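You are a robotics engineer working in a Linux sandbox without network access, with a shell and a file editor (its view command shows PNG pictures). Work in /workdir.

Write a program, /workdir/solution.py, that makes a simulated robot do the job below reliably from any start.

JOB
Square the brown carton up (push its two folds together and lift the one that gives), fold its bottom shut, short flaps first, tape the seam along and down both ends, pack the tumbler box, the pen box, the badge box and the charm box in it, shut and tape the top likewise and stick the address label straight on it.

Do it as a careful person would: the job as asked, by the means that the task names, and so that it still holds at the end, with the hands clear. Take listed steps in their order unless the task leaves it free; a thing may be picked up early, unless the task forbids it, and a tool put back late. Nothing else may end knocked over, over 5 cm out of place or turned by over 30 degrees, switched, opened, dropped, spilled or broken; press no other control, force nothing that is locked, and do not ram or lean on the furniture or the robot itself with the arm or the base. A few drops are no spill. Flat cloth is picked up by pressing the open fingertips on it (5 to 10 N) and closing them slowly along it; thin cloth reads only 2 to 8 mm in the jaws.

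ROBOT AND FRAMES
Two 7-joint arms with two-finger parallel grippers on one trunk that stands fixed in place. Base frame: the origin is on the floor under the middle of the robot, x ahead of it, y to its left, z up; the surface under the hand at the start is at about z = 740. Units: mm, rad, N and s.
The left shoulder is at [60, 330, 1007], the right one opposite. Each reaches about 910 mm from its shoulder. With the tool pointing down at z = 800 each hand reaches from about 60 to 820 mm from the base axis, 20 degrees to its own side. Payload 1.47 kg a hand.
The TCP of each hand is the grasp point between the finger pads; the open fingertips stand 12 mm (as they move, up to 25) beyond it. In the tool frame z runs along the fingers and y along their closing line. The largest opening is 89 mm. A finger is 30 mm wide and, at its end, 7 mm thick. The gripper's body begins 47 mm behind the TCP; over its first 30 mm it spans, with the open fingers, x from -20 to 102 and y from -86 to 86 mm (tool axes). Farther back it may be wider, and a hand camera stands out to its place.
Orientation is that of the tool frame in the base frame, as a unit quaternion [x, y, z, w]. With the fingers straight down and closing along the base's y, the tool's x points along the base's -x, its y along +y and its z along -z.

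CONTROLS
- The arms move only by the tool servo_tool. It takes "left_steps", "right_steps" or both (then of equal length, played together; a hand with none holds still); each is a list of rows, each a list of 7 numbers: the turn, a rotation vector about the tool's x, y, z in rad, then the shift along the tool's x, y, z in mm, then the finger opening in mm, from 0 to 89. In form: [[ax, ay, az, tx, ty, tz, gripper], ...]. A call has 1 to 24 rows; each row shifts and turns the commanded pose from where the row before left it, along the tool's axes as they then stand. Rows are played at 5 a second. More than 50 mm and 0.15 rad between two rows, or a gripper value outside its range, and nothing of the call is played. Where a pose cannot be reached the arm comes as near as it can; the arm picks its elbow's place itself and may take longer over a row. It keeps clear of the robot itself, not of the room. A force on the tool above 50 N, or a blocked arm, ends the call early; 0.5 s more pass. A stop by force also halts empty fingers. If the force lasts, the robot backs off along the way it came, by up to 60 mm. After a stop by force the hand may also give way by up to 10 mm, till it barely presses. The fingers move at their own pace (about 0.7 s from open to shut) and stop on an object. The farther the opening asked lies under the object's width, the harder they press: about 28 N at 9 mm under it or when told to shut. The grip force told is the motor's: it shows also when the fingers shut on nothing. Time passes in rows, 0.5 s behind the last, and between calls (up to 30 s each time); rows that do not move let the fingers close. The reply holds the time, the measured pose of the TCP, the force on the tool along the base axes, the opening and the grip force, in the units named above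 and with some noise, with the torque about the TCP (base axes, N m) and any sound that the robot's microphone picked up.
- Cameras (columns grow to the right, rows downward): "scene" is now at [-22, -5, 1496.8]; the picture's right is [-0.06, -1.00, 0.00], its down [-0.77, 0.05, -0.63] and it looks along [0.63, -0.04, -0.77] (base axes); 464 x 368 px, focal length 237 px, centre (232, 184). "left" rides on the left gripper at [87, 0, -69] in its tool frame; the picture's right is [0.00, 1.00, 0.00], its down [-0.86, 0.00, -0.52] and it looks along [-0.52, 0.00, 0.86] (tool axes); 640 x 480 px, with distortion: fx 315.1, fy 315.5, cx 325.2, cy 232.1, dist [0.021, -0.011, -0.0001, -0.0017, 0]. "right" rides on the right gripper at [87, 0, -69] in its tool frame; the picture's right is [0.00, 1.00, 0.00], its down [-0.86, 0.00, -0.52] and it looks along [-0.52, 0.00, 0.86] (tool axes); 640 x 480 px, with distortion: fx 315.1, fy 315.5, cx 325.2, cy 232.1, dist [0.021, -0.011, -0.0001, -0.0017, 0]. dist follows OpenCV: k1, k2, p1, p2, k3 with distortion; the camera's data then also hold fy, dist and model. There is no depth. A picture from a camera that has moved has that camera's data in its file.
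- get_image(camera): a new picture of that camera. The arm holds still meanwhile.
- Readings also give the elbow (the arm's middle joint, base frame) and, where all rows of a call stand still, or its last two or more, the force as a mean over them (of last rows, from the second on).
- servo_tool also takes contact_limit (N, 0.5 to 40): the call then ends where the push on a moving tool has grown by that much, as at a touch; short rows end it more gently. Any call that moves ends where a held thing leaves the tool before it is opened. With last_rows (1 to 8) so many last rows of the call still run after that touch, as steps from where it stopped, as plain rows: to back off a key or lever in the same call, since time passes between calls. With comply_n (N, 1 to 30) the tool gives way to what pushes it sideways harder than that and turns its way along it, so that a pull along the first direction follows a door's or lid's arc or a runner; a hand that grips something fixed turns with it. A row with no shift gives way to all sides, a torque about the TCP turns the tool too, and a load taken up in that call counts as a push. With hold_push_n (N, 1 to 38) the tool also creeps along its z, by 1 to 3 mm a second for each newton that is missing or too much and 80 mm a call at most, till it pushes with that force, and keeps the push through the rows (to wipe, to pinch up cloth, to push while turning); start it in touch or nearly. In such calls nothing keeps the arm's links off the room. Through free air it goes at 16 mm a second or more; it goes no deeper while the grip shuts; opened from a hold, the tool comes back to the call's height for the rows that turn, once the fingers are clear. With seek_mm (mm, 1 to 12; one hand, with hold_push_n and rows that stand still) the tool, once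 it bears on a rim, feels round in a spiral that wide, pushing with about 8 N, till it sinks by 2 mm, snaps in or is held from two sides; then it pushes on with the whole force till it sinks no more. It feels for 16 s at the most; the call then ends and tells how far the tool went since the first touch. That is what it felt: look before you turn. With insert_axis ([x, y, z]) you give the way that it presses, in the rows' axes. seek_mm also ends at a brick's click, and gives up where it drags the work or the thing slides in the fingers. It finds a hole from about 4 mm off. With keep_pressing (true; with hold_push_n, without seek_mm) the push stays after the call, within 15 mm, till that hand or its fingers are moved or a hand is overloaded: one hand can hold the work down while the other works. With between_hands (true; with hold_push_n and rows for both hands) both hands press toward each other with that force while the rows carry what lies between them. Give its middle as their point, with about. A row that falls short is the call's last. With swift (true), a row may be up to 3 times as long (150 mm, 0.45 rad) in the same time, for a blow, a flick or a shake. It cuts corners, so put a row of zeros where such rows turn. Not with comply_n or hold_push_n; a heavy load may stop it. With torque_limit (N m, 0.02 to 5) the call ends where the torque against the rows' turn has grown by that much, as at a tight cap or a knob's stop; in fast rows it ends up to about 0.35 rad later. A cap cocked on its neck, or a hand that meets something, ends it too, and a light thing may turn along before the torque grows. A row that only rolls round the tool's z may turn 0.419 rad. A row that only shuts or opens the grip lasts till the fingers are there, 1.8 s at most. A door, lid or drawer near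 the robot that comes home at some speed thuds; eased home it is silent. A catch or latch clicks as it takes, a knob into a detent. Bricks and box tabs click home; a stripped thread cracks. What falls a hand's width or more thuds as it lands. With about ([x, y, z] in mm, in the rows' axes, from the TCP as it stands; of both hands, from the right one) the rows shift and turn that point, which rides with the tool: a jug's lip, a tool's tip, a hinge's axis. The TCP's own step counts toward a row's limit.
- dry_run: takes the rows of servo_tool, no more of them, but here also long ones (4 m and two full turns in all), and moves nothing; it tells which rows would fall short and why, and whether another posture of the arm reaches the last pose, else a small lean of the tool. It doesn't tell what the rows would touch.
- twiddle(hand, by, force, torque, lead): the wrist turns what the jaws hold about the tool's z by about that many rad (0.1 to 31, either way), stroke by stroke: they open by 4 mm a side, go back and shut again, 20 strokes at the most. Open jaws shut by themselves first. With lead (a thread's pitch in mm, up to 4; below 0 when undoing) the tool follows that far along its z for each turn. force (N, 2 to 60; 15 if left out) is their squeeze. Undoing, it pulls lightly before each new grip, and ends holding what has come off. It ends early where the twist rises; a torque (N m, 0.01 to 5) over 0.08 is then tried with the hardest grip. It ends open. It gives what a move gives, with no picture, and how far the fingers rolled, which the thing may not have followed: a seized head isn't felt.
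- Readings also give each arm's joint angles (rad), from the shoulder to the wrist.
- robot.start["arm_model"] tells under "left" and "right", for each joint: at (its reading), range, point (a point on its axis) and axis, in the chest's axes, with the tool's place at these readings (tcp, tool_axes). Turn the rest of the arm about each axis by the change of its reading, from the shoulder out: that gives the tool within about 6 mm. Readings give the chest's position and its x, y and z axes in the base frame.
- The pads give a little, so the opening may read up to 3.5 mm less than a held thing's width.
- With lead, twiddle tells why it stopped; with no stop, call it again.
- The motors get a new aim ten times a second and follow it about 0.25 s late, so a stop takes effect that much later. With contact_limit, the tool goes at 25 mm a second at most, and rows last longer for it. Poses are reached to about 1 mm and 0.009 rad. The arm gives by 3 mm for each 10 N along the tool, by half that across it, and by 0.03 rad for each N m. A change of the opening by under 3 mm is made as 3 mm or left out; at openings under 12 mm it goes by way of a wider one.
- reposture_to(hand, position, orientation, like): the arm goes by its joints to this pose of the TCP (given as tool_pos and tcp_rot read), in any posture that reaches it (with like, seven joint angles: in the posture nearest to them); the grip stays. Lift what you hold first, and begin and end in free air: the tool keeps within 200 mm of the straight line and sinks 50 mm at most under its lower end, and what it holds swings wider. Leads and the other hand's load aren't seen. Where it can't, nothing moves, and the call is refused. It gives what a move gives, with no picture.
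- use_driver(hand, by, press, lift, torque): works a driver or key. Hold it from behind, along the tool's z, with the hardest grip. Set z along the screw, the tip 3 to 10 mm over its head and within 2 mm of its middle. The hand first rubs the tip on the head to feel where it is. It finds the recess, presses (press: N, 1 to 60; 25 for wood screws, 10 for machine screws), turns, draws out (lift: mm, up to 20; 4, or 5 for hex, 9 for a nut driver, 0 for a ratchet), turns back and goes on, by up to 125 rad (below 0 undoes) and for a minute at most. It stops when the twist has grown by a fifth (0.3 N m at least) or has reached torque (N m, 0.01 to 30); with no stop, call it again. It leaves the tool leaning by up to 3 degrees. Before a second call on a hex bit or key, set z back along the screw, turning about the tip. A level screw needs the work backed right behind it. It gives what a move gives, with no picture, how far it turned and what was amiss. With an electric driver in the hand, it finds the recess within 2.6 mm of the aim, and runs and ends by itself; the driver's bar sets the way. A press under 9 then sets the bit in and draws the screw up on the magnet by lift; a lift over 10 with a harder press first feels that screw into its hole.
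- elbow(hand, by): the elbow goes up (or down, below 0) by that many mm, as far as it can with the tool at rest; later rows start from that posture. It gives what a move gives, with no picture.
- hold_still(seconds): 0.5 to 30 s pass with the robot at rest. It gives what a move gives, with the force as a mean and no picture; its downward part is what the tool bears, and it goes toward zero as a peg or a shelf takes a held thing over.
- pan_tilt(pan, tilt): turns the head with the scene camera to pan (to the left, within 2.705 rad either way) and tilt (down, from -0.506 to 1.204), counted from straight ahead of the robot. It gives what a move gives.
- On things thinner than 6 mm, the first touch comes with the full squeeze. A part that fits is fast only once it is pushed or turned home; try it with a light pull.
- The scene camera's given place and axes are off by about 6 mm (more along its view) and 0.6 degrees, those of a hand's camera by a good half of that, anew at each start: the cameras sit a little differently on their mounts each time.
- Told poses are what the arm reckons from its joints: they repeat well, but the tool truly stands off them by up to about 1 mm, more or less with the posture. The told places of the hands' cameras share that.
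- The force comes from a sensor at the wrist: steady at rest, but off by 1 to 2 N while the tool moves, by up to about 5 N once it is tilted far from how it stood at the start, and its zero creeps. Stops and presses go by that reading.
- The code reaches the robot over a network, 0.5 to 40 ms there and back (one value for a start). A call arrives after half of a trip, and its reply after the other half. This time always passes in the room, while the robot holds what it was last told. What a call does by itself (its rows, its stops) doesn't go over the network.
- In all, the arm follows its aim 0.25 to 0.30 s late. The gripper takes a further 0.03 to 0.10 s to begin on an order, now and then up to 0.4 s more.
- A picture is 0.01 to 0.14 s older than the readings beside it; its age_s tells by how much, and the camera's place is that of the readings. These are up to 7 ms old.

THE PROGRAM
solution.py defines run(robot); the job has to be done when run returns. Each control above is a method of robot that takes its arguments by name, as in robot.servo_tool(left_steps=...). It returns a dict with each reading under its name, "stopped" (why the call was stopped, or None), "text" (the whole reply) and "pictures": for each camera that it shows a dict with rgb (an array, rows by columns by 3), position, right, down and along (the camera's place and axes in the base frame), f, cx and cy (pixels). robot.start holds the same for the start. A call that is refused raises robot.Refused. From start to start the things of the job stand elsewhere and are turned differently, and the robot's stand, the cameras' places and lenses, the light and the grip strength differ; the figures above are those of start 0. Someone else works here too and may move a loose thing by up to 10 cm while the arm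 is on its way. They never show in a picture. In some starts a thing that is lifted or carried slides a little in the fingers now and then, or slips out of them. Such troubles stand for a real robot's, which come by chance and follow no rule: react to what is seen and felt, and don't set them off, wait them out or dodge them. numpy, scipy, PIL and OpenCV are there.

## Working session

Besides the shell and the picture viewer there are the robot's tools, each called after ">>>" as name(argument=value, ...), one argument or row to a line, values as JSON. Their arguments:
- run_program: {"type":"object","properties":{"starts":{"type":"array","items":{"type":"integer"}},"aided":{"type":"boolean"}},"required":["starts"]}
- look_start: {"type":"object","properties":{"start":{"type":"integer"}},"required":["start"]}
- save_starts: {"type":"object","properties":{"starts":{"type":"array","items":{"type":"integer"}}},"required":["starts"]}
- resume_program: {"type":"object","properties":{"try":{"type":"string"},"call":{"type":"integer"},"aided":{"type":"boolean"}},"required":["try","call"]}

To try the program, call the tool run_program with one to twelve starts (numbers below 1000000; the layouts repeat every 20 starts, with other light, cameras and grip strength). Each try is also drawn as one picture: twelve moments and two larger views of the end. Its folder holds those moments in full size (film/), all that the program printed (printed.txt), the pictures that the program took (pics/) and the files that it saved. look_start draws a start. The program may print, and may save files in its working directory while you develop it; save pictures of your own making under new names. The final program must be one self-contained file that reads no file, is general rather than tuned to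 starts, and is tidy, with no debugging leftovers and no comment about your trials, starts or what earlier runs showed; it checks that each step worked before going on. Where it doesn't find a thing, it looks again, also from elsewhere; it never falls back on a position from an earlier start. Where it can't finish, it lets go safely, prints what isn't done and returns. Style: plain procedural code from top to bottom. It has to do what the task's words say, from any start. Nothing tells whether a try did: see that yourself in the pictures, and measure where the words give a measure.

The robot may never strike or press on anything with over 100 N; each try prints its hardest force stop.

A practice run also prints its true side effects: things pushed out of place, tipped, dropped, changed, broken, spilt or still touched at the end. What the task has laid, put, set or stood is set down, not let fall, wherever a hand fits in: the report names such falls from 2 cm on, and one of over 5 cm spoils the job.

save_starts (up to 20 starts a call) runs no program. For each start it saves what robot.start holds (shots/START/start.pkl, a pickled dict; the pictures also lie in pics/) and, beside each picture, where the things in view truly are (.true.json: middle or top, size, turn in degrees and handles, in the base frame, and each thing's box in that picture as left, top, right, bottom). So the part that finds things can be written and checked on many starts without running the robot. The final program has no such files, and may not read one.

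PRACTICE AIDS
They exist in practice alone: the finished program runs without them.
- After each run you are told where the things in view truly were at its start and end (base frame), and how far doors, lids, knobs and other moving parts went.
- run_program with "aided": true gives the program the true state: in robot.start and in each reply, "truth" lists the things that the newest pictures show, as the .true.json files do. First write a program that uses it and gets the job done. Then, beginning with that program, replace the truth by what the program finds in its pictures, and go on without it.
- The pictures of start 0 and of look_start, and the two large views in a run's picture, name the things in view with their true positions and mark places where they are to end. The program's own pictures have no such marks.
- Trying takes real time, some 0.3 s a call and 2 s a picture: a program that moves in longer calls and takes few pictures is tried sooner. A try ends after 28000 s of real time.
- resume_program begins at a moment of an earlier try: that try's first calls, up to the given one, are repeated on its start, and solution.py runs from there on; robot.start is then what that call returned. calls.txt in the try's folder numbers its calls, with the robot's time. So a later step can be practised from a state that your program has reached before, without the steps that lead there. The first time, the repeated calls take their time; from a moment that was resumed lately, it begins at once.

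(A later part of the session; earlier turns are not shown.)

```bash
cd /workdir; cat src/p1_motion.py
```

```text
"""Makes up the order carton, packs it, tapes it and labels it.

Units are mm, N, s and degrees (joints in rad). A pose is (place of the TCP, tool axes, finger opening).
A step that cannot be finished raises RuntimeError with the reason.
"""
import itertools
import re

import cv2
import numpy as np
from scipy.spatial.transform import Rotation

X, Y, Z = np.eye(3)
HANDS = ('left', 'right')
SIDE = {'left': 1, 'right': -1}
TABLE = 740
EASY_POSTURE = np.array([0.6, -0.3, -0.4, 2.0, -0.2, 1.3, 0.0])
PARTS = {'gun': [((-88, -16), (135, 24, 48)), ((35, 10), (100, 100, 60)), ((110, -35), (100, 50, 60))],
         'label block': [((0, 0), (58, 96, 90)), ((0, 0), (117, 78, 92)), ((0, 0), (76, 116, 12))]}

state = {}      # the robot, its last readings and what each hand was last told
things = {}     # name -> upright block on the table: place 'at', heading 'turn' and 'size'


# ---------------------------------------------------------------- geometry

def sin(angle):
    return np.sin(np.radians(angle))


def cos(angle):
    return np.cos(np.radians(angle))


def unit(vector):
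    return np.asarray(vector, float) / np.linalg.norm(vector)


def heading(angle):
    return np.array([cos(angle), sin(angle), 0.0])


def bearing(vector):
    return np.degrees(np.arctan2(vector[1], vector[0]))


def wrap(angle, period=360):
    return (angle + period / 2) % period - period / 2


def spin(axis, angle):
    return Rotation.from_rotvec(unit(axis) * np.radians(angle)).as_matrix()


def frame(along, camera_side):
    """Tool axes with the fingers along one direction and the camera toward another."""
    z = unit(along)
    x = unit(camera_side - z * (camera_side @ z))
    return np.column_stack([x, np.cross(z, x), z])


def point(place, height):
    return np.array([place[0], place[1], height], float)


def block(place, turn, size):
    return {'at': point(place, TABLE), 'turn': turn, 'size': np.array(size, float)}


def finger_length(opening):
    """How far the fingertips stand beyond the TCP."""
    return np.interp(opening, [0, 30, 45, 60, 75, 89], [25, 24.3, 23, 21, 17.5, 12])


def tips_at(place, axes, opening):
    return place - finger_length(opening) * axes[:, 2], axes, opening


def tips_on(place, normal, axes, opening):
    """The pose in which the fingertips, their middle over a place, just touch a face with that normal."""
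    stand_off = 15 * abs(normal @ axes[:, 0]) + (7 + opening / 2) * abs(normal @ axes[:, 1])
    return tips_at(place + stand_off * normal, axes, opening)


def shifted(pose, by):
    return (pose[0] + by, *pose[1:])


def opened(pose, opening):
    return pose[0], pose[1], opening


def between(start, goal, count):
    turn = Rotation.from_matrix(start[1].T @ goal[1]).as_rotvec()
    return [(start[0] + (goal[0] - start[0]) * k / count,
             start[1] @ Rotation.from_rotvec(turn * k / count).as_matrix(), goal[2]) for k in range(1, count + 1)]


def apart(one, other):
    """Distance and angle between two poses."""
    return np.linalg.norm(one[0] - other[0]), np.degrees(Rotation.from_matrix(one[1].T @ other[1]).magnitude())


def rows_needed(start, goal, step, twist):
    distance, angle = apart(start, goal)
    return int(max(distance / step, angle / twist)) + 1


def filled_in(path):
    poses = [path[0]]
    for start, goal in zip(path, path[1:]):
        poses += between(start, goal, rows_needed(start, goal, 40, 8))
    return poses


# ---------------------------------------------------------------- room to move

def hand_points(opening, load=()):
    """Points on the skin of the hand and of what it carries, in tool axes."""
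    tip, half = finger_length(opening), opening / 2
    parts = [((-15, 15), (half, half + 8), (tip - 22, tip)), ((-15, 15), (half, half + 16), (tip - 42, tip - 22)),
             ((-15, 15), (0, half + 42), (-47, -33)), ((-30, 30), (0, 52), (-150, -47)),
             ((30, 105), (0, 16), (-95, -62)), ((-58, -30), (0, 25), (-115, -80)), ((-40, 40), (0, 40), (-285, -150))]
    points = []
    for part in parts:
        ticks = [np.linspace(low, high, int((high - low) / 28) + 2) for low, high in part]
        points.append(np.stack(np.meshgrid(*ticks), -1).reshape(-1, 3))
    points = np.vstack(points)
    return np.vstack([points, points * [1, -1, 1], np.reshape(load, (-1, 3))])


def gaps(points, blocks):
    """The distance of each point from the nearest block, below 0 inside."""
    nearest = np.full(points.shape[:-1], 999.0)
    for thing in blocks:
        along, offset = heading(thing['turn']), points - thing['at']
        outside = np.stack([abs(offset @ along) - thing['size'][0] / 2,
                            abs(offset @ np.cross(Z, along)) - thing['size'][1] / 2, offset[..., 2] - thing['size'][2]])
        nearest = np.minimum(nearest, np.linalg.norm(np.maximum(outside, 0), axis=0) + np.minimum(outside.max(0), 0))
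    return nearest


def parts_of(name, thing):
    return [block(thing['at'] + spin(Z, thing['turn']) @ point(middle, 0), thing['turn'], size)
            for middle, size in PARTS.get(name, [((0, 0), thing['size'])])]


def others(*names):
    return state['fixtures'] + [part for name, thing in things.items() if name not in names for part in parts_of(name, thing)]


def swept(poses, load=()):
    return np.vstack([place + hand_points(opening, load) @ axes.T for place, axes, opening in poses])


def points_of(thing):
    """Points all through a block."""
    ticks = [np.linspace(-side / 2, side / 2, int(side / 25) + 2) for side in thing['size']]
    local = np.stack(np.meshgrid(*ticks), -1).reshape(-1, 3) + thing['size'][2] / 2 * Z
    return thing['at'] + local @ spin(Z, thing['turn']).T


def clearance(poses, blocks, load=()):
    return gaps(swept(poses, load), blocks).min()


# ---------------------------------------------------------------- the arms' joints

def arm_chain(hand, postures):
    """Tool place, tool axes, joint places and joint axes for each row of joint angles."""
    model = state['model'][hand]
    axes, origin = np.tile(np.eye(3), (len(postures), 1, 1)), np.tile(state['chest'], (len(postures), 1))
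    places, directions = [], []
    for axis, place, angle in zip(model['axis'], model['point'], (postures - model['at']).T[:, :, None, None]):
        places.append(axes @ place + origin)
        directions.append(axes @ axis)
        skew = np.cross(np.eye(3), unit(axis))
        axes = axes @ (np.eye(3) + np.sin(angle) * skew + (1 - np.cos(angle)) * (skew @ skew))
        origin = places[-1] - axes @ place
    return axes @ model['tcp'] + origin, axes @ model['tool_axes'].T, np.stack(places, 1), np.stack(directions, 1)


def solve_arm(hand, pose, postures, rounds):
    """Draws each posture to the pose by the least change; gives the postures, their misses and joint places."""
    limits = state['model'][hand]['range']
    for _ in range(rounds):
        place, axes, joints, directions = arm_chain(hand, postures)
        error = np.c_[(pose[0] - place) / 300, np.cross(axes, pose[1], axisa=1, axisb=0).sum(1) / 2]
        jacobian = np.concatenate([np.cross(directions, place[:, None] - joints) / 300, directions], 2)
        normal = jacobian.transpose(0, 2, 1) @ jacobian + 1e-3 * np.eye(6)
        change = (jacobian @ np.linalg.solve(normal, error[..., None]))[..., 0]
        change *= np.minimum(1, 0.4 / (1e-9 + abs(change).max(1)))[:, None]
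        postures = np.clip(postures + change, *limits.T)
    place, axes, joints, _ = arm_chain(hand, postures)
    return postures, np.linalg.norm(pose[0] - place, axis=1) + 100 * np.linalg.norm(axes - pose[1], axis=(1, 2)), joints


def ease(hand, postures, path):
    """How well the arm follows a path from each posture: about its least margin to a joint limit, in rad."""
    low, high = state['model'][hand]['range'].T
    score = np.full(len(postures), 0.5)
    for pose in filled_in(path):
        after, miss, joints = solve_arm(hand, pose, postures, 3)
        forearm = np.linspace(joints[:, 3], joints[:, 5], 5)
        score = np.min([score, np.minimum(after - low, high - after).min(1) - np.maximum(0, miss - 2) / 10,
                        0.9 - abs(after - postures).max(1), (joints[:, 3, 2] - 880) / 300, (joints[:, 5, 2] - TABLE - 60) / 100,
                        (gaps(forearm, others()).min(0) - 50) / 100], axis=0)
        postures = after
    return score


def postures_for(hand, path, count=120):
    """Postures at the start of a path, each with its ease."""
    seeds = np.random.default_rng(0).uniform(-1, 1, (count, 7)) * [1.2, 0.8, 1.2, 0.6, 2.8, 1.5, 2.8]
    postures, miss, _ = solve_arm(hand, path[0], EASY_POSTURE + seeds, 30)
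    postures = postures[miss < 2]
    return postures, ease(hand, postures, path) if len(postures) else np.zeros(0)


def reachable(hand, path, margin=0.15):
    if any(stretch(hand, pose) > 730 for pose in path):
        return False
    return max(postures_for(hand, path, 60)[1], default=0) > margin


def shoulder(hand):
    return state['chest'] + state['model'][hand]['point'][0]


def stretch(hand, pose):
    """The distance of the wrist from the shoulder."""
    return np.linalg.norm(pose[0] - 247 * pose[1][:, 2] - shoulder(hand))


# ---------------------------------------------------------------- readings and moves

def note(reply):
    state['readings'].update(reply)
    state['rips'] += len(re.findall(r'\brip\b', reply['text']))     # the sound of tape coming off its roll
    return reply


def reading(hand, name):
    return np.array(state['readings'][hand + '_' + name], float)


def measured(hand):
    return reading(hand, 'tool_pos'), Rotation.from_quat(reading(hand, 'tcp_rot')).as_matrix(), state['aim'][hand][2]


def aim(hand):
    return state['aim'][hand]


def force(hand):
    return reading(hand, 'contact_force')


def wait(seconds):
    note(state['robot'].hold_still(seconds=seconds))


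def begin(robot):
    state.update(robot=robot, readings=dict(robot.start), chest=np.array(robot.start['chest position'], float),
                 aim={hand: (None, None, 89) for hand in HANDS}, load={hand: () for hand in HANDS}, fixtures=[], touches=[],
                 rips=0, slide=0, camera_error={hand: np.zeros(3) for hand in HANDS},
                 tints={camera: [] for camera in (*HANDS, 'scene')})
    things.clear()
    state['model'] = {hand: {key: np.array(value, float) for key, value in robot.start['arm_model'][hand].items()}
                      for hand in HANDS}
    state['aim'] = {hand: measured(hand) for hand in HANDS}


def rows_of(poses):
    return [np.r_[Rotation.from_matrix(a[1].T @ b[1]).as_rotvec(), a[1].T @ (b[0] - a[0]), b[2]].tolist()
            for a, b in zip(poses, poses[1:])]


def move(paths, step=40, twist=7.5, resumes=4, **limits):
    """Takes one hand or both through their lists of poses. Gives why it was stopped, or None.

    The robot also stops where open fingertips lose touch with a thing; then the move goes on.
    """
    poses = {hand: [aim(hand)] for hand in paths}
    for goals in zip(*paths.values()):
        count = max(rows_needed(poses[hand][-1], goal, step, twist) for hand, goal in zip(paths, goals))
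        for hand, goal in zip(paths, goals):
            poses[hand] += between(poses[hand][-1], goal, count)
    for first in range(0, min(map(len, poses.values())) - 1, 24):
        rows = {}
        for hand in paths:
            part = poses[hand][first:first + 25]
            rows[hand + '_steps'] = rows_of(part)
            state['aim'][hand] = part[-1]
        reply = note(state['robot'].servo_tool(**rows, **limits))
        if reply['stopped']:
            state['aim'] = {hand: measured(hand) for hand in HANDS}
            lost = re.search(r'row (\d+) \((\w+) hand\): the held thing left', reply['stopped'])
            if lost and resumes and not len(state['load'][lost[2]]):
                return move({hand: poses[hand][first + int(lost[1]):] for hand in paths}, step, twist, resumes - 1, **limits)
            return reply['stopped']
        for hand in paths:
            distance, angle = apart(aim(hand), measured(hand))
            if max(distance, 2 * angle) > 10 + 3 * np.linalg.norm(force(hand)):
                state['aim'][hand] = measured(hand)
                return 'the %s arm fell short' % hand
    return None


def go(hand, *path, **options):
    return move({hand: path}, **options)


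def insist(stopped):
    if stopped:
        raise RuntimeError('a move was stopped: ' + stopped)


def both(pose_of, *stages, **options):
    """Moves both hands through the same stages; pose_of(hand, *stage) is a hand's pose at a stage."""
    return move({hand: [pose_of(hand, *stage) for stage in stages] for hand in HANDS}, **options)


def bear_down(hand, pose, newtons):
    """Presses down at a pose with that force; gives how far above the pose the hand stays."""
    depth = 0
    for _ in range(7):
        go(hand, shifted(pose, -depth * Z), step=8)
        missing = newtons - force(hand)[2]
        if abs(missing) < 2:
            break
        depth += np.clip(0.6 * missing, -7, 7)
    return measured(hand)[0][2] - pose[0][2]


def back_off(hand, *path):
    """A move away from a touch, slow at first."""
    stopped = go(hand, path[0], step=15)
    return go(hand, *path) if stopped or path[1:] else None


def set_jaws(hand, opening):
    if go(hand, opened(aim(hand), opening)):
        go(hand, opened(aim(hand), opening))


def raised(hand, pose, height):
    """The pose lifted to a height, and drawn toward the shoulder as far as the arm's length demands."""
    pose = shifted(pose, max(0, height - pose[0][2]) * Z)
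    for _ in range(40):
        if stretch(hand, pose) > 670:
            pose = shifted(pose, 10 * unit(point(shoulder(hand) - pose[0] + 247 * pose[1][:, 2], 0)))
    return pose


def way_over(hand, start, goal):
    """The lowest way from one pose to another that keeps the hand and its load off everything."""
    load = state['load'][hand]
    room = min(25, clearance([start, goal], others(), load) - 2)
    way = [start, goal]
    for height in range(880, 1240, 50):
        if clearance(filled_in(way), others(), load) >= room:
            break
        way = [start, raised(hand, start, height), opened(raised(hand, goal, height), goal[2]), goal]
    return way


def swing_room(hand, *postures):
    """The hand's least clearance while the joints turn evenly from one posture to the next."""
    postures = [reading(hand, 'joint angles'), *postures]
    places, axes, _, _ = arm_chain(hand, np.vstack([np.linspace(a, b, 16) for a, b in zip(postures, postures[1:])]))
    return clearance([(place, axis, 89) for place, axis in zip(places, axes)], others(), state['load'][hand])


def swing(hand, posture, halvings=2):
    """Turns the joints evenly to a posture, in halves where the robot refuses the whole swing."""
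    place, axes, _, _ = arm_chain(hand, posture[None])
    try:
        note(state['robot'].reposture_to(hand=hand, position=place[0].tolist(), like=posture.tolist(),
                                         orientation=Rotation.from_matrix(axes[0]).as_quat().tolist()))
    except state['robot'].Refused:
        halfway = (reading(hand, 'joint angles') + posture) / 2
        return halvings > 0 and swing(hand, halfway, halvings - 1) and swing(hand, posture, halvings - 1)
    state['aim'][hand] = measured(hand)
    return True


def swing_like(hand, pose, posture):
    """Turns the arm by its joints to a pose or above it, in about the given posture, if there is room for that."""
    goals = [solve_arm(hand, shifted(pose, height * Z), posture[None], 30)[0][0] for height in (0, 100, 200)]
    upright = (reading(hand, 'joint angles') + goals[0]) / 2
    upright[[1, 3]] = 0, 2.4        # the upper arm straight up and the forearm level
    ways = [[goal] for goal in goals] + [[upright, goal] for goal in goals]
    return any(swing_room(hand, *way) > 25 and all(swing(hand, stage) for stage in way) for way in ways)


def swing_to(hand, path, tried):
    """Turns the arm by its joints to the start of a path, into a posture not yet tried that can follow the rest."""
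    room = min(35, swing_room(hand, reading(hand, 'joint angles')) - 3)
    postures, scores = postures_for(hand, path)
    costs = (0.03 * abs(postures - reading(hand, 'joint angles')).sum(1) + 0.05 * abs(postures - EASY_POSTURE)[:, :4].sum(1)
             - scores)
    refused = []
    for posture in [postures[index] for index in np.argsort(costs) if scores[index] > 0.05]:
        if any(abs(posture - other).max() < 0.5 for other in tried + refused) or swing_room(hand, posture) < room:
            continue
        if swing(hand, posture):
            tried.append(posture)
            return True
        refused.append(posture)
        if len(refused) > 3:
            break
    return False


def change_posture(hand, path, tried):
    """High above the table, swings the arm into a posture from which it can follow the path, and goes to its start."""
    reach_of_load = np.linalg.norm(np.reshape(state['load'][hand], (-1, 3)), axis=1).max(initial=0)
    height = TABLE + 100 + max(170, things['carton']['size'][2] if 'carton' in things else 0, reach_of_load)
    if aim(hand)[0][2] < height - 30:
        go(hand, raised(hand, aim(hand), height))
    home = (np.array([380, 400 * SIDE[hand], height]), *path[0][1:])
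    places = [home, path[0]] if reach_of_load else [path[0], home]
    for toward in (0, 90, -90):
        for entry in [raised(hand, pose, height + more) for more in (0, 150) for pose in places]:
            way = way_over(hand, entry, path[0])
            if swing_to(hand, way + path[1:], tried):
                return go(hand, *way)
        swing_to(hand, [(home[0] + 130 * Z, frame(X - Z, heading(toward)), 89)], [])
    return go(hand, *way_over(hand, aim(hand), path[0]))


def can_follow(hand, path):
    """Whether the arm as it stands gets along a path, both by its model and by the robot's dry run."""
    poses = [aim(hand), *path]
    return (ease(hand, reading(hand, 'joint angles')[None], poses)[0] > 0.03
            and 'fall short' not in state['robot'].dry_run(**{hand + '_steps': rows_of(poses)[:24]})['text'])


def travel(hand, *path):
    """Brings the hand through free air to the first pose of a path, in a posture that can follow the rest.

    Gives why it was stopped, or None.
    """
    path, stopped, tried = list(path), 'short', []
    way = way_over(hand, aim(hand), path[0])
    if ease(hand, reading(hand, 'joint angles')[None], way + path[1:])[0] > 0.12:
        stopped = go(hand, *way[1:])
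    for _ in range(4):
        arrived = not stopped and (len(path) == 1 or can_follow(hand, path[1:]))
        blocked = stopped and 'short' not in stopped
        if arrived or blocked:
            break
        stopped = change_posture(hand, path, tried)
    return stopped


def set_elbow(hand, height):
    note(state['robot'].elbow(hand=hand, by=float(np.clip(height - reading(hand, 'elbow')[2], -300, 300))))


def park(hand):
    """Takes the hand to its own side, out of the other's way and out of the head camera's view."""
    place = np.array([330, 520 * SIDE[hand] - 60, 1020.0])
    travel(hand, (place, frame(-Z + 0.4 * X, heading(-60 * SIDE[hand])), aim(hand)[2]))


def take_posture(hand, pose, posture):
    """Brings the hand high above a pose, with the arm in about the given posture."""
    go(hand, raised(hand, aim(hand), 1020))
    if not swing_like(hand, raised(hand, pose, 1020), posture):
        park(hand)
        swing_like(hand, raised(hand, pose, 1020), posture)
```

```bash
cd /workdir; cat src/p2_vision.py src/p3_find.py src/p8_run.py src/d0_debug.py; cat dev/b7.py
```

```text
# ---------------------------------------------------------------- pictures

# Hue, hue tolerance and least and most saturation, after white balance.
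COLOURS = {'carton': (32, 9, 0.27, 0.57), 'tape': (30, 9, 0.6, 0.9), 'gun': (217, 14, 0.3, 1),
           'tumbler box': (179, 14, 0.3, 1), 'pen box': (334, 20, 0.16, 0.7), 'badge box': (50, 8, 0.42, 1),
           'charm box': (267, 18, 0.2, 1)}
CAMERA_AT = np.array([87, 0, -69])


def white_of(camera, rgb):
    """The colour of the table, the brightest large thing in view; its tint is that of most of the camera's pictures."""
    pixels = rgb.reshape(-1, 3).astype(float)
    weakest = pixels.min(1)
    low, high = np.percentile(weakest, [75, 95])
    white = np.median(pixels[(weakest >= low) & (weakest <= high)], 0)
    state['tints'][camera].append(unit(white))
    return np.median(state['tints'][camera], 0) * np.linalg.norm(white)


def picture(camera):
    shot = state['robot'].get_image(camera=camera)['pictures'][camera]
    lens = np.array([[shot['f'], 0, shot['cx']], [0, shot.get('fy', shot['f']), shot['cy']], [0, 0, 1]])
    rgb = cv2.undistort(shot['rgb'], lens, np.array(shot.get('dist', np.zeros(5)), float))
    rgb = cv2.GaussianBlur((rgb / white_of(camera, shot['rgb'])).astype(np.float32), (0, 0), 0.7)
    hue, saturation, value = cv2.split(cv2.cvtColor(rgb, cv2.COLOR_RGB2HSV))
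    error = measured(camera)[1] @ state['camera_error'][camera] if camera in HANDS else 0
    return {'place': np.array(shot['position'], float) - error, 'hue': hue, 'saturation': saturation, 'value': value,
            'matrix': lens @ np.array([shot['right'], shot['down'], shot['along']], float)}


def project(view, points):
    image = (np.asarray(points, float) - view['place']) @ view['matrix'].T
    return image[..., :2] / np.maximum(image[..., 2:], 20)


def back_project(view, pixel, height):
    ray = np.linalg.solve(view['matrix'], [*pixel, 1])
    return view['place'] + ray * (height - view['place'][2]) / ray[2]


def sample(view, image, points):
    """The values of an image where these points show in it; 0 outside."""
    pixels = project(view, points).astype(np.float32).reshape(-1, np.shape(points)[-2], 2)
    return cv2.remap(image.astype(np.float32), pixels, None, cv2.INTER_LINEAR).reshape(np.shape(points)[:-1])


def coloured(view, name):
    hue, tolerance, least, most = COLOURS[name]
    return ((abs(wrap(view['hue'] - hue)) < tolerance) & (view['saturation'] > least) & (view['saturation'] < most)
            & (view['value'] > 0.14))


def plain(view):
    return (view['saturation'] < 0.13) & (view['value'] > 0.42)


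def evidence_of(view, name):
    """1 where a pixel has the thing's colour, -1 where it shows the background, 0 where it tells nothing."""
    lettering = np.ones((view['value'].shape[1] // 100 | 1,) * 2, np.uint8)
    if name == 'label block':
        dark = ((view['value'] < 0.48) & (view['saturation'] < 0.35)).astype(np.uint8)
        for hand in HANDS:
            skin = swept([measured(hand)])
            skin = skin[(skin - view['place']) @ view['matrix'][2] > 40]
            dark[silhouette(view, [(skin, 1)] if len(skin) else [], 0, 0) > 0] = 0
        return (dark + cv2.morphologyEx(dark, cv2.MORPH_OPEN, lettering)) / np.float32(2) - (view['value'] > 0.48)
    if name == 'label':
        member, background = plain(view), coloured(view, 'carton') | coloured(view, 'tape')
    else:
        member = cv2.morphologyEx(coloured(view, name).astype(np.uint8), cv2.MORPH_CLOSE, lettering) > 0
        background = plain(view) | coloured(view, 'carton')
    return member.astype(np.float32) - (background & ~member)


def cuboid(size, middle=(0, 0), foot=0):
    return np.array([[middle[0] + i * size[0] / 2, middle[1] + j * size[1] / 2, foot + k * size[2]]
                     for i in (-1, 1) for j in (-1, 1) for k in (0, 1)])


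def silhouette(view, shape, at, turn):
    """A shape is a list of convex parts, each (corners, shade); shade 0 hides what was drawn before."""
    canvas = np.zeros(view['value'].shape, np.uint8)
    axes = np.array([heading(turn), heading(turn + 90), Z])
    for corners, shade in shape:
        pixels = np.clip(project(view, at + corners @ axes), -3000, 3000)
        cv2.fillConvexPoly(canvas, cv2.convexHull((16 * pixels).round().astype(np.int32)), shade, shift=4)
    return canvas


def fit(view, evidence, shape, at, turn, first=16, last=0.5):
    """Slides and turns a shape till it covers the most evidence; gives that sum, the place and the heading."""
    lever = np.linalg.norm(np.vstack([corners for corners, _ in shape])[:, :2], axis=1).max()
    moves = [(i, j, k) for i in (0, -1, 1) for j in (0, -1, 1) for k in (0, -1, 1)]
    step = first
    while True:
        tries = [(at + step * (i * heading(turn) + j * heading(turn + 90)), turn + np.degrees(k * step / lever))
                 for i, j, k in moves]
        masks = [silhouette(view, shape, *placing) for placing in tries]
        sums = [cv2.mean(evidence, mask)[0] * cv2.countNonZero(mask) for mask in masks]
        best = int(np.argmax(sums))
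        at, turn = tries[best]
        if best == 0 and step <= last:
            return sums[0], at, turn
        step /= 1 if best else 2


def match(view, name, shapes, at, turns):
    """The best fit among shapes and headings near a place. Its 'seen' is the share of it that shows as it should."""
    evidence = evidence_of(view, name)
    soft = cv2.GaussianBlur(evidence, (0, 0), evidence.shape[1] / 450)
    rough = [(*fit(view, soft, shape, at, turn, last=4), index) for index, shape in enumerate(shapes) for turn in turns]
    tipped_odds = 0.88 if name in BOXES else 1
    _, at, turn, index = max(rough, key=lambda result: result[0] * (tipped_odds if result[3] else 1))
    total, at, turn = fit(view, soft, shapes[index], at, turn, first=4)
    inside = evidence[silhouette(view, shapes[index], at, turn) > 0]
    pixels = project(view, at + shapes[index][0][0] @ [heading(turn), heading(turn + 90), Z])
    whole = ((pixels > -8) & (pixels < np.array(evidence.shape[::-1]) + 8)).all()
    return {'at': at, 'turn': turn, 'shape': index, 'sum': total, 'whole': whole, 'seen': inside.mean() if inside.size else 0}


def blobs(view, name, height):
    """Where patches of a thing's colour lie on the work table, the largest first."""
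    _, _, stats, middles = cv2.connectedComponentsWithStats((evidence_of(view, name) > 0.5).astype(np.uint8))
    order = [i for i in 1 + np.argsort(-stats[1:, cv2.CC_STAT_AREA]) if stats[i, cv2.CC_STAT_AREA] >= 8]
    places = [point(back_project(view, middles[i], TABLE + height), TABLE) for i in order]
    return [place for place in places if on_table(place)]


def on_table(place, margin=0):
    near, left = state['table']
    return near + margin < place[0] < near + 680 - margin and left - 1250 + margin < place[1] < left - margin


def find_table(view):
    """The x of the work table's near edge and the y of its left edge."""
    xs, ys = np.arange(120, 800, 4.0), np.arange(-300, 700, 4.0)
    grid = np.stack([*np.meshgrid(xs, ys, indexing='ij'), np.full((len(xs), len(ys)), TABLE)], -1)
    top = cv2.morphologyEx((sample(view, plain(view), grid) > 0.5).astype(np.uint8), cv2.MORPH_OPEN, np.ones((3, 3)))
    _, labels, stats, _ = cv2.connectedComponentsWithStats(top)
    top = labels == 1 + np.argmax(stats[1:, cv2.CC_STAT_AREA])
    near = np.percentile([xs[column.argmax()] for column in top[:, (ys > -150) & (ys < 280)].T if column.any()], 30)
    left = np.median([ys[::-1][row.argmax()] for row in top[(xs > near + 20) & (xs < near + 300), ::-1] if row.any()])
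    return near, left


# ---------------------------------------------------------------- finding things

BOXES = {'tumbler box': (160, 56, 56), 'pen box': (155, 32, 24), 'badge box': (56, 56, 30), 'charm box': (70, 48, 24)}
FLAT = (410, 272, 13)
LENGTH, WIDTH = 247, 177
LABEL = (114, 76)


def solid(size):
    return size, [(cuboid(size), 1)]


def forms_of(name):
    """The ways in which a thing can show, each a size and a shape."""
    if name == 'carton':
        return state['carton forms']
    if name == 'gun':
        hub = np.array([np.array([33.5, 12, 57]) + 36 * heading(angle) for angle in range(0, 360, 15)])
        plate = np.array([(-42, -26, 60), (68, -27, 60), (150, 50, 60), (-42, 32, 60)])
        roll_up = [(cuboid((123, 19, 31), (-87, -13), 16), 1), (hub, 1)]
        plate_up = [(cuboid((123, 19, 31), (-87, 15), 12), 1), (hub * [1, -1, 1], 1), (plate, 0)]
        on_edge = [(cuboid((123, 31, 22), foot=8), 1)]       # the handle alone
        return [((310, 126, 60), shape) for shape in ([roll_up, plate_up, on_edge] if 'gun home' in state else [roll_up])]
    if name == 'label block':
        return [((117, 104, 92), [(cuboid((58, 96, 89)), 1), (cuboid((76, 116, 12)), 1), (cuboid((117, 78, 0), foot=90), 0)])]
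    a, b, c = BOXES[name]
    return [solid(size) for size in dict.fromkeys([(a, b, c), (a, c, b), (b, c, a)])]


def spot(view, name):
    """The best match of a thing in a picture as a block, or None."""
    sizes, shapes = zip(*forms_of(name))
    turns = range(0, 360 if name == 'gun' else 180, 45)
    places = blobs(view, name, sizes[0][2] / 2)[:{'gun': 3, 'label block': 6}.get(name, 1)]
    matches = [match(view, name, shapes, place, turns) for place in places]
    matches = [found for found in matches if found['seen'] > 0.15 and on_table(found['at'])]
    if not matches:
        return None
    best = max(matches, key=lambda found: found['sum'] * found['seen'])
    return dict(block(best['at'], best['turn'], sizes[best['shape']]), form=best['shape'],
                clear=best['whole'] and best['seen'] > 0.7)


def viewpoint(target, distance, side, tilt):
    """The pose from which the hand's camera sees a target, a little above its picture's middle."""
    axes = frame(heading(side) * sin(tilt + 24) - Z * cos(tilt + 24), heading(side))
    return target - distance * (heading(side) * sin(tilt) - Z * cos(tilt)) - axes @ CAMERA_AT, axes, 89


def look(hand, target, distance, tilt=0, aside=0):
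    """A picture from as near to that tilt as the arm and the things around allow."""
    side = bearing(target - shoulder(hand)) + aside
    tilts = [*range(tilt, 60, 5), *range(tilt - 5, -30, -5)]
    poses = [viewpoint(target, distance + more, side, other) for more in (0, 80) for other in tilts]
    for pose in poses:
        if 300 < stretch(hand, pose) < 680 and clearance([pose], others()) > 30:
            make_way(hand, pose)
            travel(hand, pose)
            break
    return picture(hand)


def make_way(hand, *poses):
    """Parks the other hand if it is near these poses and not at work."""
    other = HANDS[hand == 'left']
    forearm = np.linspace(aim(other)[0], reading(other, 'elbow'), 6)
    near = min(np.linalg.norm(forearm - pose[0], axis=1).min() for pose in poses) < 400
    if near and np.linalg.norm(force(other)) < 5:
        park(other)


def nearer_hand(place):
    return 'left' if place[1] > -60 else 'right'


def search_places():
    near, left = state['table']
    return [np.array([near + x, left - y, TABLE]) for y in (230, 600, 970) for x in (400, 150)]


def find(name):
    """Looks where a thing was last, then where the head camera shows it, then all over the table."""
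    height = forms_of(name)[0][0][2]
    distance, tilt = {'carton': (400 if height < 50 else 310, 0), 'label block': (280, 25)}.get(name, (330, 0))
    for target in ([things[name]['at']] if name in things else []) + [None] + search_places():
        if target is None:
            found = spot(picture('scene'), name)
            if not found:
                continue
            target = found['at']
        for aside in (0, 0, 50, -50):
            view = look(nearer_hand(target), point(target, TABLE + height), distance, tilt, aside)
            found = spot(view, name)
            if not found:
                break
            if found['clear']:
                things[name] = found
                if np.linalg.norm(found['at'] - target) < 60:
                    return view
            target = found['at']
    raise RuntimeError('the %s was not found' % name)


def find_flat_carton():
    """Its heading points to the fold that lies 170 mm from the slot in the upper layer."""
    state['carton forms'] = [solid(FLAT)]
    view = find('carton')
    carton = things['carton']
    along, across = heading(carton['turn']), heading(carton['turn'] + 90)
    lines = np.array([[carton['at'] + 12 * Z + a * along + b * across for b in np.r_[-128:-58:4, 58:128:4]]
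                      for a in np.r_[-47:-22, 23:48]])
    light = sample(view, view['value'], lines).mean(1).reshape(2, -1)
    darkness = 1 - light.min(1) / np.median(light, axis=1)
    carton['turn'] = 90 + wrap(carton['turn'] + 180 * (darkness[0] > darkness[1]) - 90)


def true_up_camera():
    """Two looks at the carton from opposite sides tell how far the right camera sits off its given place."""
    carton, places = things['carton'], []
    for aside in (90, -90):
        found = spot(look('right', carton['at'] + carton['size'][2] * Z, 300, 0, aside), 'carton')
        places += [found['at']] if found and found['clear'] else []
    if len(places) == 2 and np.linalg.norm(places[1] - places[0]) < 25:
        state['camera_error']['right'] += measured('right')[1].T @ (places[1] - places[0]) / 2
        carton['at'] = np.mean(places, axis=0)


def survey():
    """Finds the table and all that stands on it."""
    for hand in HANDS:
        park(hand)
    view = picture('scene')
    near, left = state['table'] = find_table(view)
    state['fixtures'] = [block((near + 660 + step / 2, left - 620), 0, (400 - step, 460, 45 + 1.4 * step))
                         for step in range(0, 170, 32)]       # the poster that leans at the back
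    state['fixtures'].append(block((500, left - 1410), 0, (2000, 200, 1000)))        # the wall on the right
    state['carton forms'] = [solid(FLAT)]
    for name in ('carton', 'gun', 'label block', *BOXES):
        found = spot(view, name)
        if found:
            things[name] = found
    find('gun')
    state['gun home'] = things['gun']
    find_flat_carton()
    find('label block')
    view = look('left', np.array([near + 290, left - 280, TABLE]), 430)
    for name in BOXES:
        found = spot(view, name)
        if found and found['clear'] and found['form'] == 0:
            things[name] = found
        else:
            find(name)


# ---------------------------------------------------------------- the job

def let_go():
    """Sets down whatever is still held and takes both hands away."""
    if state.get('carton held'):
        move({hand: [shifted(aim(hand), (TABLE + 60 - aim(hand)[0][2]) * Z)] for hand in HANDS}, contact_limit=5)
        release_carton()
    if 'gun home' in state and 'gun' not in things:
        lay_gun_down()
    for hand in HANDS:
        if len(state['load'][hand]):
            lower(hand, shifted(aim(hand), (TABLE + 50 - aim(hand)[0][2]) * Z))
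            release(hand, reading(hand, 'width') + 12)
        back_off(hand, raised(hand, aim(hand), 1020))
        park(hand)


def run(robot):
    begin(robot)
    steps = [('finding the things', survey), ('choosing a place to work', choose_work_place),
             ('squaring the carton up', square_up), ('standing it on its top flaps', stand_carton),
             ('folding the bottom', fold_flaps, INVERTED), ('taping the bottom', tape_seam, INVERTED),
             ('turning the carton over', flip_carton), ('packing the boxes', pack_boxes),
             ('folding the top', fold_flaps, UPRIGHT), ('taping the top', tape_seam, UPRIGHT),
             ('sticking the label on', stick_label)]
    try:
        while steps:
            steps[0][1](*steps[0][2:])
            steps.pop(0)
        print('The carton is packed, taped and labelled.')
    except Exception as trouble:
        print('Stopped: %s. Not done: %s.' % (trouble, ', '.join(step[0] for step in steps)))
    try:
        let_go()
    except Exception as trouble:
        print('The hands could not be parked: %s.' % trouble)


# ---------------------------------------------------------------- development only
import json, time, sys, traceback
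np.set_printoptions(precision=1, suppress=True, linewidth=200)
LOG = open('log.txt', 'w')
TRUE = {}
def log(*a):
    print('%.0f' % state['readings'].get('clock', 0), *a, file=LOG, flush=True)
def save(camera, name):
    c = state['robot'].get_image(camera=camera)['pictures'][camera]
    cv2.imwrite(name + '.png', c['rgb'][..., ::-1])
    json.dump({k: (v.tolist() if hasattr(v, 'tolist') else v) for k, v in c.items() if k != 'rgb'}, open(name + '.json', 'w'))
_move, _change_posture, _spot, _picture = move, change_posture, spot, picture
def caller():
    f = sys._getframe(2); names = []
    while f and len(names) < 2:
        if f.f_code.co_name not in ('go', 'move', '<lambda>', 'both', 'wrapped', '<listcomp>'): names.append(f.f_code.co_name)
        f = f.f_back
    return '<'.join(names)
def move(paths, *a, **k):
    if len(a) > 2: log('RESUMED', state['readings']['stopped'][:70], *[force(h) for h in paths])
    r = _move(paths, *a, **k)
    log(caller(), *['%s %s F%s w%.1f' % (h[0], measured(h)[0].round().astype(int), force(h), reading(h, 'width')) + (' g%.0f' % reading(h, 'finger_force') if 'gun' not in things and h == 'right' else '') for h in paths], state['readings'].get('text', '').partition('heard')[2].strip().split('\n')[0][:40], ('STOP ' + r[:110]) if r else '')
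    if r and 'short' in r: log('   joints', [reading(h, 'joint angles').round(2).tolist() for h in paths], [p[-1][0] for p in paths.values()], state['readings']['text'].split('head pan')[-1][20:250].strip())
    return r
def change_posture(hand, path, tried):
    q = reading(hand, 'joint angles'); r = _change_posture(hand, path, tried); log('POSTURE', hand, q, reading(hand, 'joint angles'), r or ''); return r
COUNT = [0]
def picture(camera):
    robot = state['robot']
    class Spy:
        def get_image(self, camera):
            r = robot.get_image(camera=camera); c = r['pictures'][camera]; COUNT[0] += 1; name = 'v%02d' % COUNT[0]
            cv2.imwrite(name + '.png', c['rgb'][..., ::-1])
            json.dump(dict({k: (v.tolist() if hasattr(v, 'tolist') else v) for k, v in c.items() if k != 'rgb'}, camera=camera), open(name + '.json', 'w'))
            TRUE.clear(); TRUE.update({t['name'].replace('brown carton ', ''): t for t in r.get('truth', [])})
            return r
    state['robot'] = Spy()
    try: return _picture(camera)
    finally: state['robot'] = robot
def spot(view, name):
    f = _spot(view, name); t = TRUE.get({'gun': 'blue tape gun'}.get(name, name)); s = ''
    if t and 'centre' in t: s = 'true %s %s' % (t['centre'], t['yaw'])
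    if name == 'carton' and 'left wall' in TRUE and 'right wall' in TRUE and 'brown carton' in TRUE:
        s = 'true %s %s ' % ((np.array(TRUE['left wall']['centre']) + TRUE['right wall']['centre']) / 2, TRUE['brown carton']['yaw'] + 180) + ' '.join('%s=%.0f' % (''.join(w[0] if w != 'back' else 'k' for w in n.split()), t['now']) for n, t in sorted(TRUE.items()) if 'now' in t)
    log('SPOT v%02d' % COUNT[0], name, f and '%s %.1f form %d %s' % (f['at'][:2], f['turn'], f['form'], 'clear' if f['clear'] else 'UNCLEAR'), s)
    return f
def traced(f):
    def wrapped(*a, **k):
        log('==', f.__name__, *[x for x in a if isinstance(x, (str, int, float, tuple)) and len(str(x)) < 40])
        try: r = f(*a, **k)
        except Exception as e: log('RAISED', f.__name__, repr(e)[:200], '' if isinstance(e, RuntimeError) else traceback.format_exc()); raise
        if isinstance(r, (bool, np.bool_, float)): log('   ->', f.__name__, r if isinstance(r, (bool, np.bool_)) else round(r, 1))
        if f.__name__ in KEEP: dump(f.__name__)
        return r
    return wrapped
KEEP = ('survey', 'choose_work_place', 'square_up', 'stand_carton', 'fold_flaps', 'tape_seam', 'flip_carton', 'pack_boxes', 'pack', 'stick_label')
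def dump(name):
    wait(0.5)
    d = {k: v for k, v in state.items() if k not in ('robot', 'readings', 'sounds', 'work room', 'fixtures')}
    import pickle; pickle.dump((d, things, state['fixtures']), open('at%04.0f_%s.pkl' % (state['readings']['clock'], name), 'wb'))
for n in KEEP + ('plan_drag', 'raise_fold', 'turn_carton', 'true_up_camera', 'fold_short_flaps', 'fold_long_flaps', 'bridge_flaps', 'take_gun', 'turn_gun_round', 'tip_gun_over', 'touch_right_end', 'allow_for_slide', 'centre_carton', 'run_tape', 'poise_gun', 'lay_gun_down', 'flip_gun', 'slide', 'keep_gun_at_home', 'hold_beside_seam', 'roll', 'lift_gun', 'move_aside', 'lay_flat', 'make_room_for', 'carry', 'seize', 'lower', 'bear_down', 'inside', 'tape_share', 'is_taped', 'lay_label', 'rub_label', 'push_to_near_wall', 'take_label', 'let_go'):
    globals()[n] = traced(globals()[n])

def restore(robot, data):
    import pickle, base64
    d, t, f = pickle.loads(base64.b64decode(data))
    state.update(d); state.update(robot=robot, readings=dict(robot.start), sounds=[], fixtures=f); things.update(t)
    state['work room'] = np.zeros((1, 3))
_match = match
def match(view, name, *a):
    f = _match(view, name, *a)
    if name == 'label': log('LABEL v%02d' % COUNT[0], f, TRUE.get('address label'))
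    return f
_set_elbow = set_elbow
def set_elbow(hand, height):
    e = reading(hand, 'elbow'); _set_elbow(hand, height); log('ELBOW', hand, e, reading(hand, 'elbow'), reading(hand, 'joint angles').round(2).tolist())
_swing_like = swing_like
def swing_like(hand, pose, posture):
    q = reading(hand, 'joint angles'); r = _swing_like(hand, pose, posture); log('SWING', hand, q, reading(hand, 'joint angles'), r); return r

def snap(tag, *cameras):
    for camera in cameras:
        r = state['robot'].get_image(camera=camera); cv2.imwrite('s%04.0f_%s_%s.png' % (state['readings']['clock'], tag, camera), r['pictures'][camera]['rgb'][..., ::-1])
        for t in r.get('truth', []):
            if 'label' in t['name']: log('TRUTH', tag, {k: v for k, v in t.items() if k not in ('box',)})
def snapped(f, *cameras):
    def wrapped(*a, **k):
        r = f(*a, **k); snap('label', *cameras); return r
    return wrapped
for n in ('take_label', 'lay_label'):
    globals()[n] = snapped(globals()[n], 'left', 'scene')
_can_follow = can_follow
def can_follow(hand, path):
    e = ease(hand, reading(hand, 'joint angles')[None], [aim(hand), *path])[0]
    t = state['robot'].dry_run(**{hand + '_steps': rows_of([aim(hand), *path])[:24]})['text']; ok = e > 0.03 and 'fall short' not in t
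    if not ok: log('CANNOT', hand, 'ease %.2f' % e, reading(hand, 'joint angles').round(2).tolist(), len(path), t[:220].replace('\n', ' | '))
    return ok


def run(robot):
    begin(robot)
    for hand in HANDS: park(hand)
    view = picture('scene'); near, left = state['table'] = find_table(view); state['carton forms'] = [solid(FLAT)]
    state['fixtures'] = [block((near + 660 + step / 2, left - 620), 0, (400 - step, 460, 45 + 1.4 * step)) for step in range(0, 170, 32)]
    state['fixtures'].append(block((500, left - 1410), 0, (2000, 200, 1000)))
    for name in ('carton', 'gun', 'label block', *BOXES):
        found = spot(view, name)
        if found: things[name] = found
    find('gun'); state['gun home'] = things['gun']
    flat = things['carton']; rng = np.random.default_rng(int(abs(robot.start['left_tool_pos'][0]) * 10))
    for k in range(3):
        try:
            take_gun()
            things['carton'] = block((505, -230), 120, FLAT)
            poise_gun(INVERTED)
            go('right', taping_pose(-330 - 60 * rng.random(), 800 + 40 * rng.random(), 60 + 80 * rng.random()), step=30)
            log('DROP'); release('right', 56); things['gun'] = state['gun home']; things['carton'] = flat
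            go('right', shifted(aim('right'), 60 * Z))
            keep_gun_at_home()
            print('home', k, round(state['readings']['clock']))
        except RuntimeError as e:
            print(e); break
    let_go()
```

```bash
cd /workdir; cat src/p4_boxes.py
```

```text
# ---------------------------------------------------------------- carrying boxes

def grip_on(box, grasp, wider=0):
    """A grasp is the camera's side from the box's heading, the lean and the shift toward that side."""
    side, lean, shift = grasp
    toward = heading(box['turn'] + side)
    axes = frame(-Z * cos(lean) - toward * sin(lean), toward)
    width = box['size'][int(side % 180 == 0)]
    tips = box['at'] + shift * toward + (max(4, box['size'][2] - 32) + 15 * abs(sin(lean))) * Z
    return opened(tips_at(tips, axes, width), min(89, width + wider))


def over(pose, height=110):
    return shifted(pose, -height * pose[1][:, 2])


def grasps_of(box):
    for side in (0, 180, 90, 270):
        length, width = box['size'][:2] if side % 180 == 0 else box['size'][1::-1]
        if width < 75:
            for shift in (0, -30, 30, -55, 55) if length > 100 else (0,):
                for lean in (0, -15, 15, -30, -42):
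                    yield side, lean, shift


def grip_room(hand, name, box, grasp):
    """The clearance of a grasp from all other things, less a margin for each touch at this box; 0 if it is beyond the arm."""
    pose = grip_on(box, grasp, 22)
    if not 300 < max(stretch(hand, pose), stretch(hand, over(pose))) < 700:
        return 0
    return clearance([over(pose, height) for height in (0, 25, 50, 80, 110)], others(name)) - 4 * state['touches'].count(name)


def grip_path(box, grasp):
    return [over(grip_on(box, grasp, 22)), grip_on(box, grasp, 22)]


def packing_grasp(name, box, room):
    """The handiest grasp for the right hand with that much room, or None.

    In the carton the camera has to point inward, and the hand has to lean away from the end wall.
    """
    lean, handy = (0, 70) if box['size'][0] > 100 else (15, -15)
    sides = (0, 180, 90, 270) if box['size'][0] == box['size'][1] else (0, 180)
    for grasp in [(side, lean, 0) for side in sorted(sides, key=lambda side: abs(wrap(box['turn'] + side - handy)))]:
        if grip_room('right', name, box, grasp) > room and reachable('right', grip_path(box, grasp), 0.08 + room / 100):
            return grasp
    return None


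def is_free(name, goal):
    body, (near, left) = points_of(goal), state['table']
    return body[:, 0].min() > near + 20 and body[:, 1].max() < left - 20 and gaps(body, others(name)).min() > 25


def hemmed_in(name, box):
    """Whether the carton, once it stands at the work place, would keep both hands from gripping a box."""
    carton = [block(state['work place'], WORK_TURN, (LENGTH, WIDTH, 188))]
    return gaps(points_of(box), carton).min() < 75 and not any(
        grip_room(hand, name, box, grasp) > 10 and clearance(filled_in(grip_path(box, grasp)), carton) > 10
        for hand in HANDS for grasp in grasps_of(box))


def plan_move(name, *rooms):
    """A hand, a grasp (at the box's middle if possible) and a free place outside the room for the work, or None.

    At that place the right hand has one of these rooms to take the box for packing; a room of 0 waives that.
    """
    box, (near, left) = things[name], state['table']
    options = [(min(15, grip_room(hand, name, box, grasp)), hand, grasp) for hand in HANDS for grasp in grasps_of(box)]
    options.sort(key=lambda option: abs(option[2][1]) / 10 + abs(option[2][2]) / 20 - option[0])
    goals = [block((x, y), turn, box['size']) for x in np.arange(near + 60, near + 430, 30)
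             for y in np.arange(-150, left - 60, 30) for turn in range(0, 180, 30)]
    goals = [goal for goal in goals if is_free(name, goal) and gaps(state['work room'], [goal]).min() > 20]
    goals.sort(key=lambda goal: abs(np.linalg.norm((goal['at'] - shoulder('right'))[:2]) - 560))
    for centred in (True, False):
        grips = [(hand, grasp) for room, hand, grasp in options if room > 5 and centred == (grasp[2] == 0)]
        grips = [(hand, grasp) for hand, grasp in grips[:10] if reachable(hand, grip_path(box, grasp))]
        for room, goal, (hand, grasp) in itertools.product(rooms, goals, grips):
            if (grip_room(hand, name, goal, grasp) > 10 and (not room or packing_grasp(name, goal, room))
                    and not hemmed_in(name, goal) and reachable(hand, grip_path(goal, grasp))):
                return hand, grasp, goal
    return None


def ways_out(name):
    """The shifts that bring a box which cannot be gripped to a place where it can."""
    box = things[name]
    room = min(8, gaps(points_of(box), others(name)).min() - 1)
    for shift in [distance * heading(toward) for distance in (40, 80, 120, 160, 200) for toward in range(60, 301, 15)]:
        goal = dict(box, at=box['at'] + shift)
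        if (is_free(name, goal) and gaps(points_of(box) + np.linspace(0, shift, 9)[:, None], others(name)).min() >= room
                and max(grip_room(hand, name, goal, grasp) for hand in HANDS for grasp in grasps_of(goal)) >= 18):
            yield shift


def slide(name, shifts, newtons):
    """Presses the fingertips on top of a thing and draws it by the first of these shifts that a hand can make."""
    thing = things[name]
    for shift in shifts:
        options = []
        for hand, lean, aside, camera in itertools.product(HANDS, (15, 30, 45), (0, -35, 35), (0, 90, -90)):
            outward = bearing(thing['at'] - shoulder(hand)) + aside
            axes = frame(heading(outward) * sin(lean) - Z * cos(lean), heading(outward + camera))
            first = tips_on(thing['at'] + thing['size'][2] * Z, Z, axes, 0)
            path = [shifted(first, 30 * Z), first, shifted(first, shift)]
            if max(stretch(hand, pose) for pose in path) < 700:
                options.append((clearance(filled_in(path), others(name)), hand, path))
        for room, hand, path in sorted(options, key=lambda option: -min(option[0], 25))[:4]:
            if room > 6 and reachable(hand, path):
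                make_way(hand, *path)
                insist(travel(hand, *path))
                bear_down(hand, path[1], newtons)
                go(hand, shifted(aim(hand), shift), step=8)
                back_off(hand, shifted(aim(hand), 30 * Z))
                things[name] = dict(thing, at=thing['at'] + shift)
                return
    raise RuntimeError('the %s cannot be reached or has no free place' % name)


def seize(hand, name, grasp, onward):
    """Takes a box after a last look at it. False if it was not there or did not stay in the jaws."""
    box = things[name]
    make_way(hand, grip_on(box, grasp), *onward)
    insist(travel(hand, *grip_path(box, grasp)))
    found = spot(picture(hand), name)
    if not found or found['form'] != box['form'] or np.linalg.norm(found['at'] - box['at']) > 15:
        return False
    period = 90 if box['size'][0] == box['size'][1] else 180
    if found['clear']:
        box.update(at=found['at'], turn=box['turn'] + wrap(found['turn'] - box['turn'], period))
    grip, width = grip_on(box, grasp, 22), grip_on(box, grasp)[2]
    if go(hand, over(grip), over(grip, 25 + box['size'][2] / 2), step=25) or go(hand, grip, contact_limit=8):
        state['touches'].append(name)
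    else:
        set_jaws(hand, width - 9)
        grip = opened(grip, width - 9)
        if holds(hand, width) and not go(hand, over(grip, 20), step=7) and not go(hand, over(grip)) and holds(hand, width):
            state['load'][hand] = (points_of(things.pop(name)) - grip[0]) @ grip[1]
            return True
    set_jaws(hand, min(89, width + 22))
    back_off(hand, over(aim(hand)))
    return False


def holds(hand, width):
    return abs(reading(hand, 'width') + 1 - width) < 5 and reading(hand, 'finger_force') > 8


def lower(hand, pose):
    """Lowers what the hand holds till it stands. Gives how far above the pose that was."""
    if not go(hand, shifted(pose, 12 * Z), contact_limit=5):
        go(hand, shifted(pose, -36 * Z), step=1.5, contact_limit=4)
    return measured(hand)[0][2] - pose[0][2]


def release(hand, opening):
    set_jaws(hand, min(89, opening))
    state['load'][hand] = ()


def carry(name, hand, grasp, goal, entry, slack):
    """Carries a box to a place, which it comes down to from the height entry.

    If it is stopped more than slack above that place, it goes back to where it stood.
    """
    source, width = things[name], grip_on(goal, grasp)[2]
    place = grip_on(goal, grasp, -9)
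    above = shifted(place, (entry - goal['at'][2]) * Z)
    if not seize(hand, name, grasp, [above]):
        return
    if (travel(hand, above, place) or not holds(hand, width) or lower(hand, place) > slack) and holds(hand, width):
        back_off(hand, raised(hand, aim(hand), above[0][2]))
        goal, place = source, grip_on(source, grasp, -9)
        above = shifted(place, 70 * Z)
        insist(travel(hand, above, place))
        lower(hand, place)
    release(hand, width + 9)
    back_off(hand, shifted(aim(hand), max(0, above[0][2] + 40 - aim(hand)[0][2]) * Z))
    things[name] = dict(goal, form=source['form'])


def move_aside(name):
    plan = plan_move(name, 16, 7) or plan_move(name, 0)
    if plan:
        carry(name, *plan, TABLE + 70, 18)
    else:
        slide(name, ways_out(name), 7)
    find(name)


def make_room_for(name):
    """Moves another box out of a place where the right hand could take this one."""
    work_room = state['work room']
    for other in [other for other in BOXES if other in things and other != name]:
        box = things.pop(other)
        plan = plan_move(name, 16, 7)
        things[other] = box
        if plan:
            state['work room'] = np.vstack([work_room, points_of(dict(plan[2], size=plan[2]['size'] + 50 * Y))])
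            move_aside(other)
            state['work room'] = work_room
            return


def lay_flat(name):
    """Takes a box that stands on end by its top and tips it over a bottom edge; if there is no room, moves it."""
    box = things[name]
    for hand, side in itertools.product(HANDS, (90, 270, 0, 180)):
        grasp, way = (side, 45, 0), -heading(box['turn'] + side)
        depth, width = box['size'][:2] if side % 180 == 0 else box['size'][1::-1]
        edge, (place, axes, opening) = box['at'] + way * depth / 2, grip_on(box, grasp, -9)
        turns = [spin(np.cross(Z, way), angle) for angle in range(0, 91, 15)]
        arc = [(edge + turn @ (place - edge), turn @ axes, opening) for turn in turns]
        path = [opened(pose, width + 22) for pose in (over(arc[0]), *arc, over(arc[-1]))]
        goal = block(edge + way * box['size'][2] / 2, bearing(way), (box['size'][2], width, depth))
        if is_free(name, goal) and clearance(path, others(name)) > 10 and reachable(hand, path):
            make_way(hand, *path)
            insist(travel(hand, *path))
            if not go(hand, path[1], contact_limit=8):
                set_jaws(hand, opening)
                go(hand, *arc, step=10, twist=4)
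            set_jaws(hand, width + 22)
            back_off(hand, over(aim(hand)))
            things[name] = goal
            return find(name)
    return move_aside(name)


def clear_work_room(points):
    """Moves the boxes that stand in the room which the next steps need."""
    state['work room'] = points[points[:, 2] < TABLE + 90]
    for _ in range(10):
        in_the_way = [name for name in BOXES if gaps(state['work room'], [things[name]]).min() < 8 or hemmed_in(name, things[name])]
        if not in_the_way:
            return
        move_aside(in_the_way[0])
    raise RuntimeError('the boxes could not be moved out of the way')


# ---------------------------------------------------------------- packing

def in_carton(along, across, height):
    """A point from the carton's middle: along its seam, across it away from the robot, and at a height."""
    carton = things['carton']
    return point(carton['at'] + along * heading(carton['turn']) + across * heading(carton['turn'] - 90), height)


def push_to_near_wall():
    """Slides the tumbler box from the middle of the carton to its near wall, which makes room for the others."""
    along, across = heading(things['carton']['turn']), heading(things['carton']['turn'] - 90)
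    path = [tips_at(in_carton(-33, place, height), frame(-Z * cos(tilt) + across * sin(tilt), along), 0)
            for place, height, tilt in ((52, 960, 20), (52, 810, 20), (52, 785, 20), (42, 782, 14), (34, 778, 6),
                                        (26, 772, 0), (15, 770, -5), (0, 770, -8), (-17, 770, -8), (-8, 775, -4), (0, 980, 0))]
    insist(travel('right', *path))
    if not go('right', path[1], step=15) and not go('right', path[2], contact_limit=6):
        go('right', *path[3:-2], step=5, contact_limit=10)
        back_off('right', path[-2])
    back_off('right', shifted(aim('right'), (1005 - aim('right')[0][2]) * Z))


def inside(name):
    """Whether a box shows within the carton's walls, seen from above."""
    view = look('right', in_carton(0, 0, TABLE + 187), 260)
    floor = np.array([[in_carton(along, across, TABLE + 40) for along in range(-120, 121, 4)] for across in range(-84, 85, 4)])
    return 16 * sample(view, coloured(view, name), floor).sum() > 500


def pack(name, along, height):
    """Sets a box down in the carton; the long ones go to its right end and the small ones to its left."""
    across = {'tumbler box': -4, 'pen box': 12}.get(name, 0)
    for _ in range(8):
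        box = things[name]
        if box['size'][2] > 60:
            lay_flat(name)
            continue
        grasp = packing_grasp(name, box, 7)
        if grasp is None:
            if not plan_move(name, 7):
                make_room_for(name)
            move_aside(name)
            continue
        goal = dict(box, at=in_carton(along, across, height), turn=things['carton']['turn'] - 180 * (along > 0) - grasp[0])
        carry(name, 'right', grasp, goal, TABLE + 220, TABLE + 102 - height - box['size'][2])
        if inside(name):
            return things.pop(name)
        things[name] = box
        find_carton()
        find(name)
    raise RuntimeError('the %s could not be packed' % name)


def pack_boxes():
    floor = TABLE + 7
    state['work room'] = points_of(dict(things['carton'], size=things['carton']['size'] + 20))
    pack('tumbler box', -33, floor)
    push_to_near_wall()
    pack('pen box', -33, floor)
    badge = pack('badge box', 82, floor)
    pack('charm box', 74, floor + badge['size'][2])
    find_carton()
```

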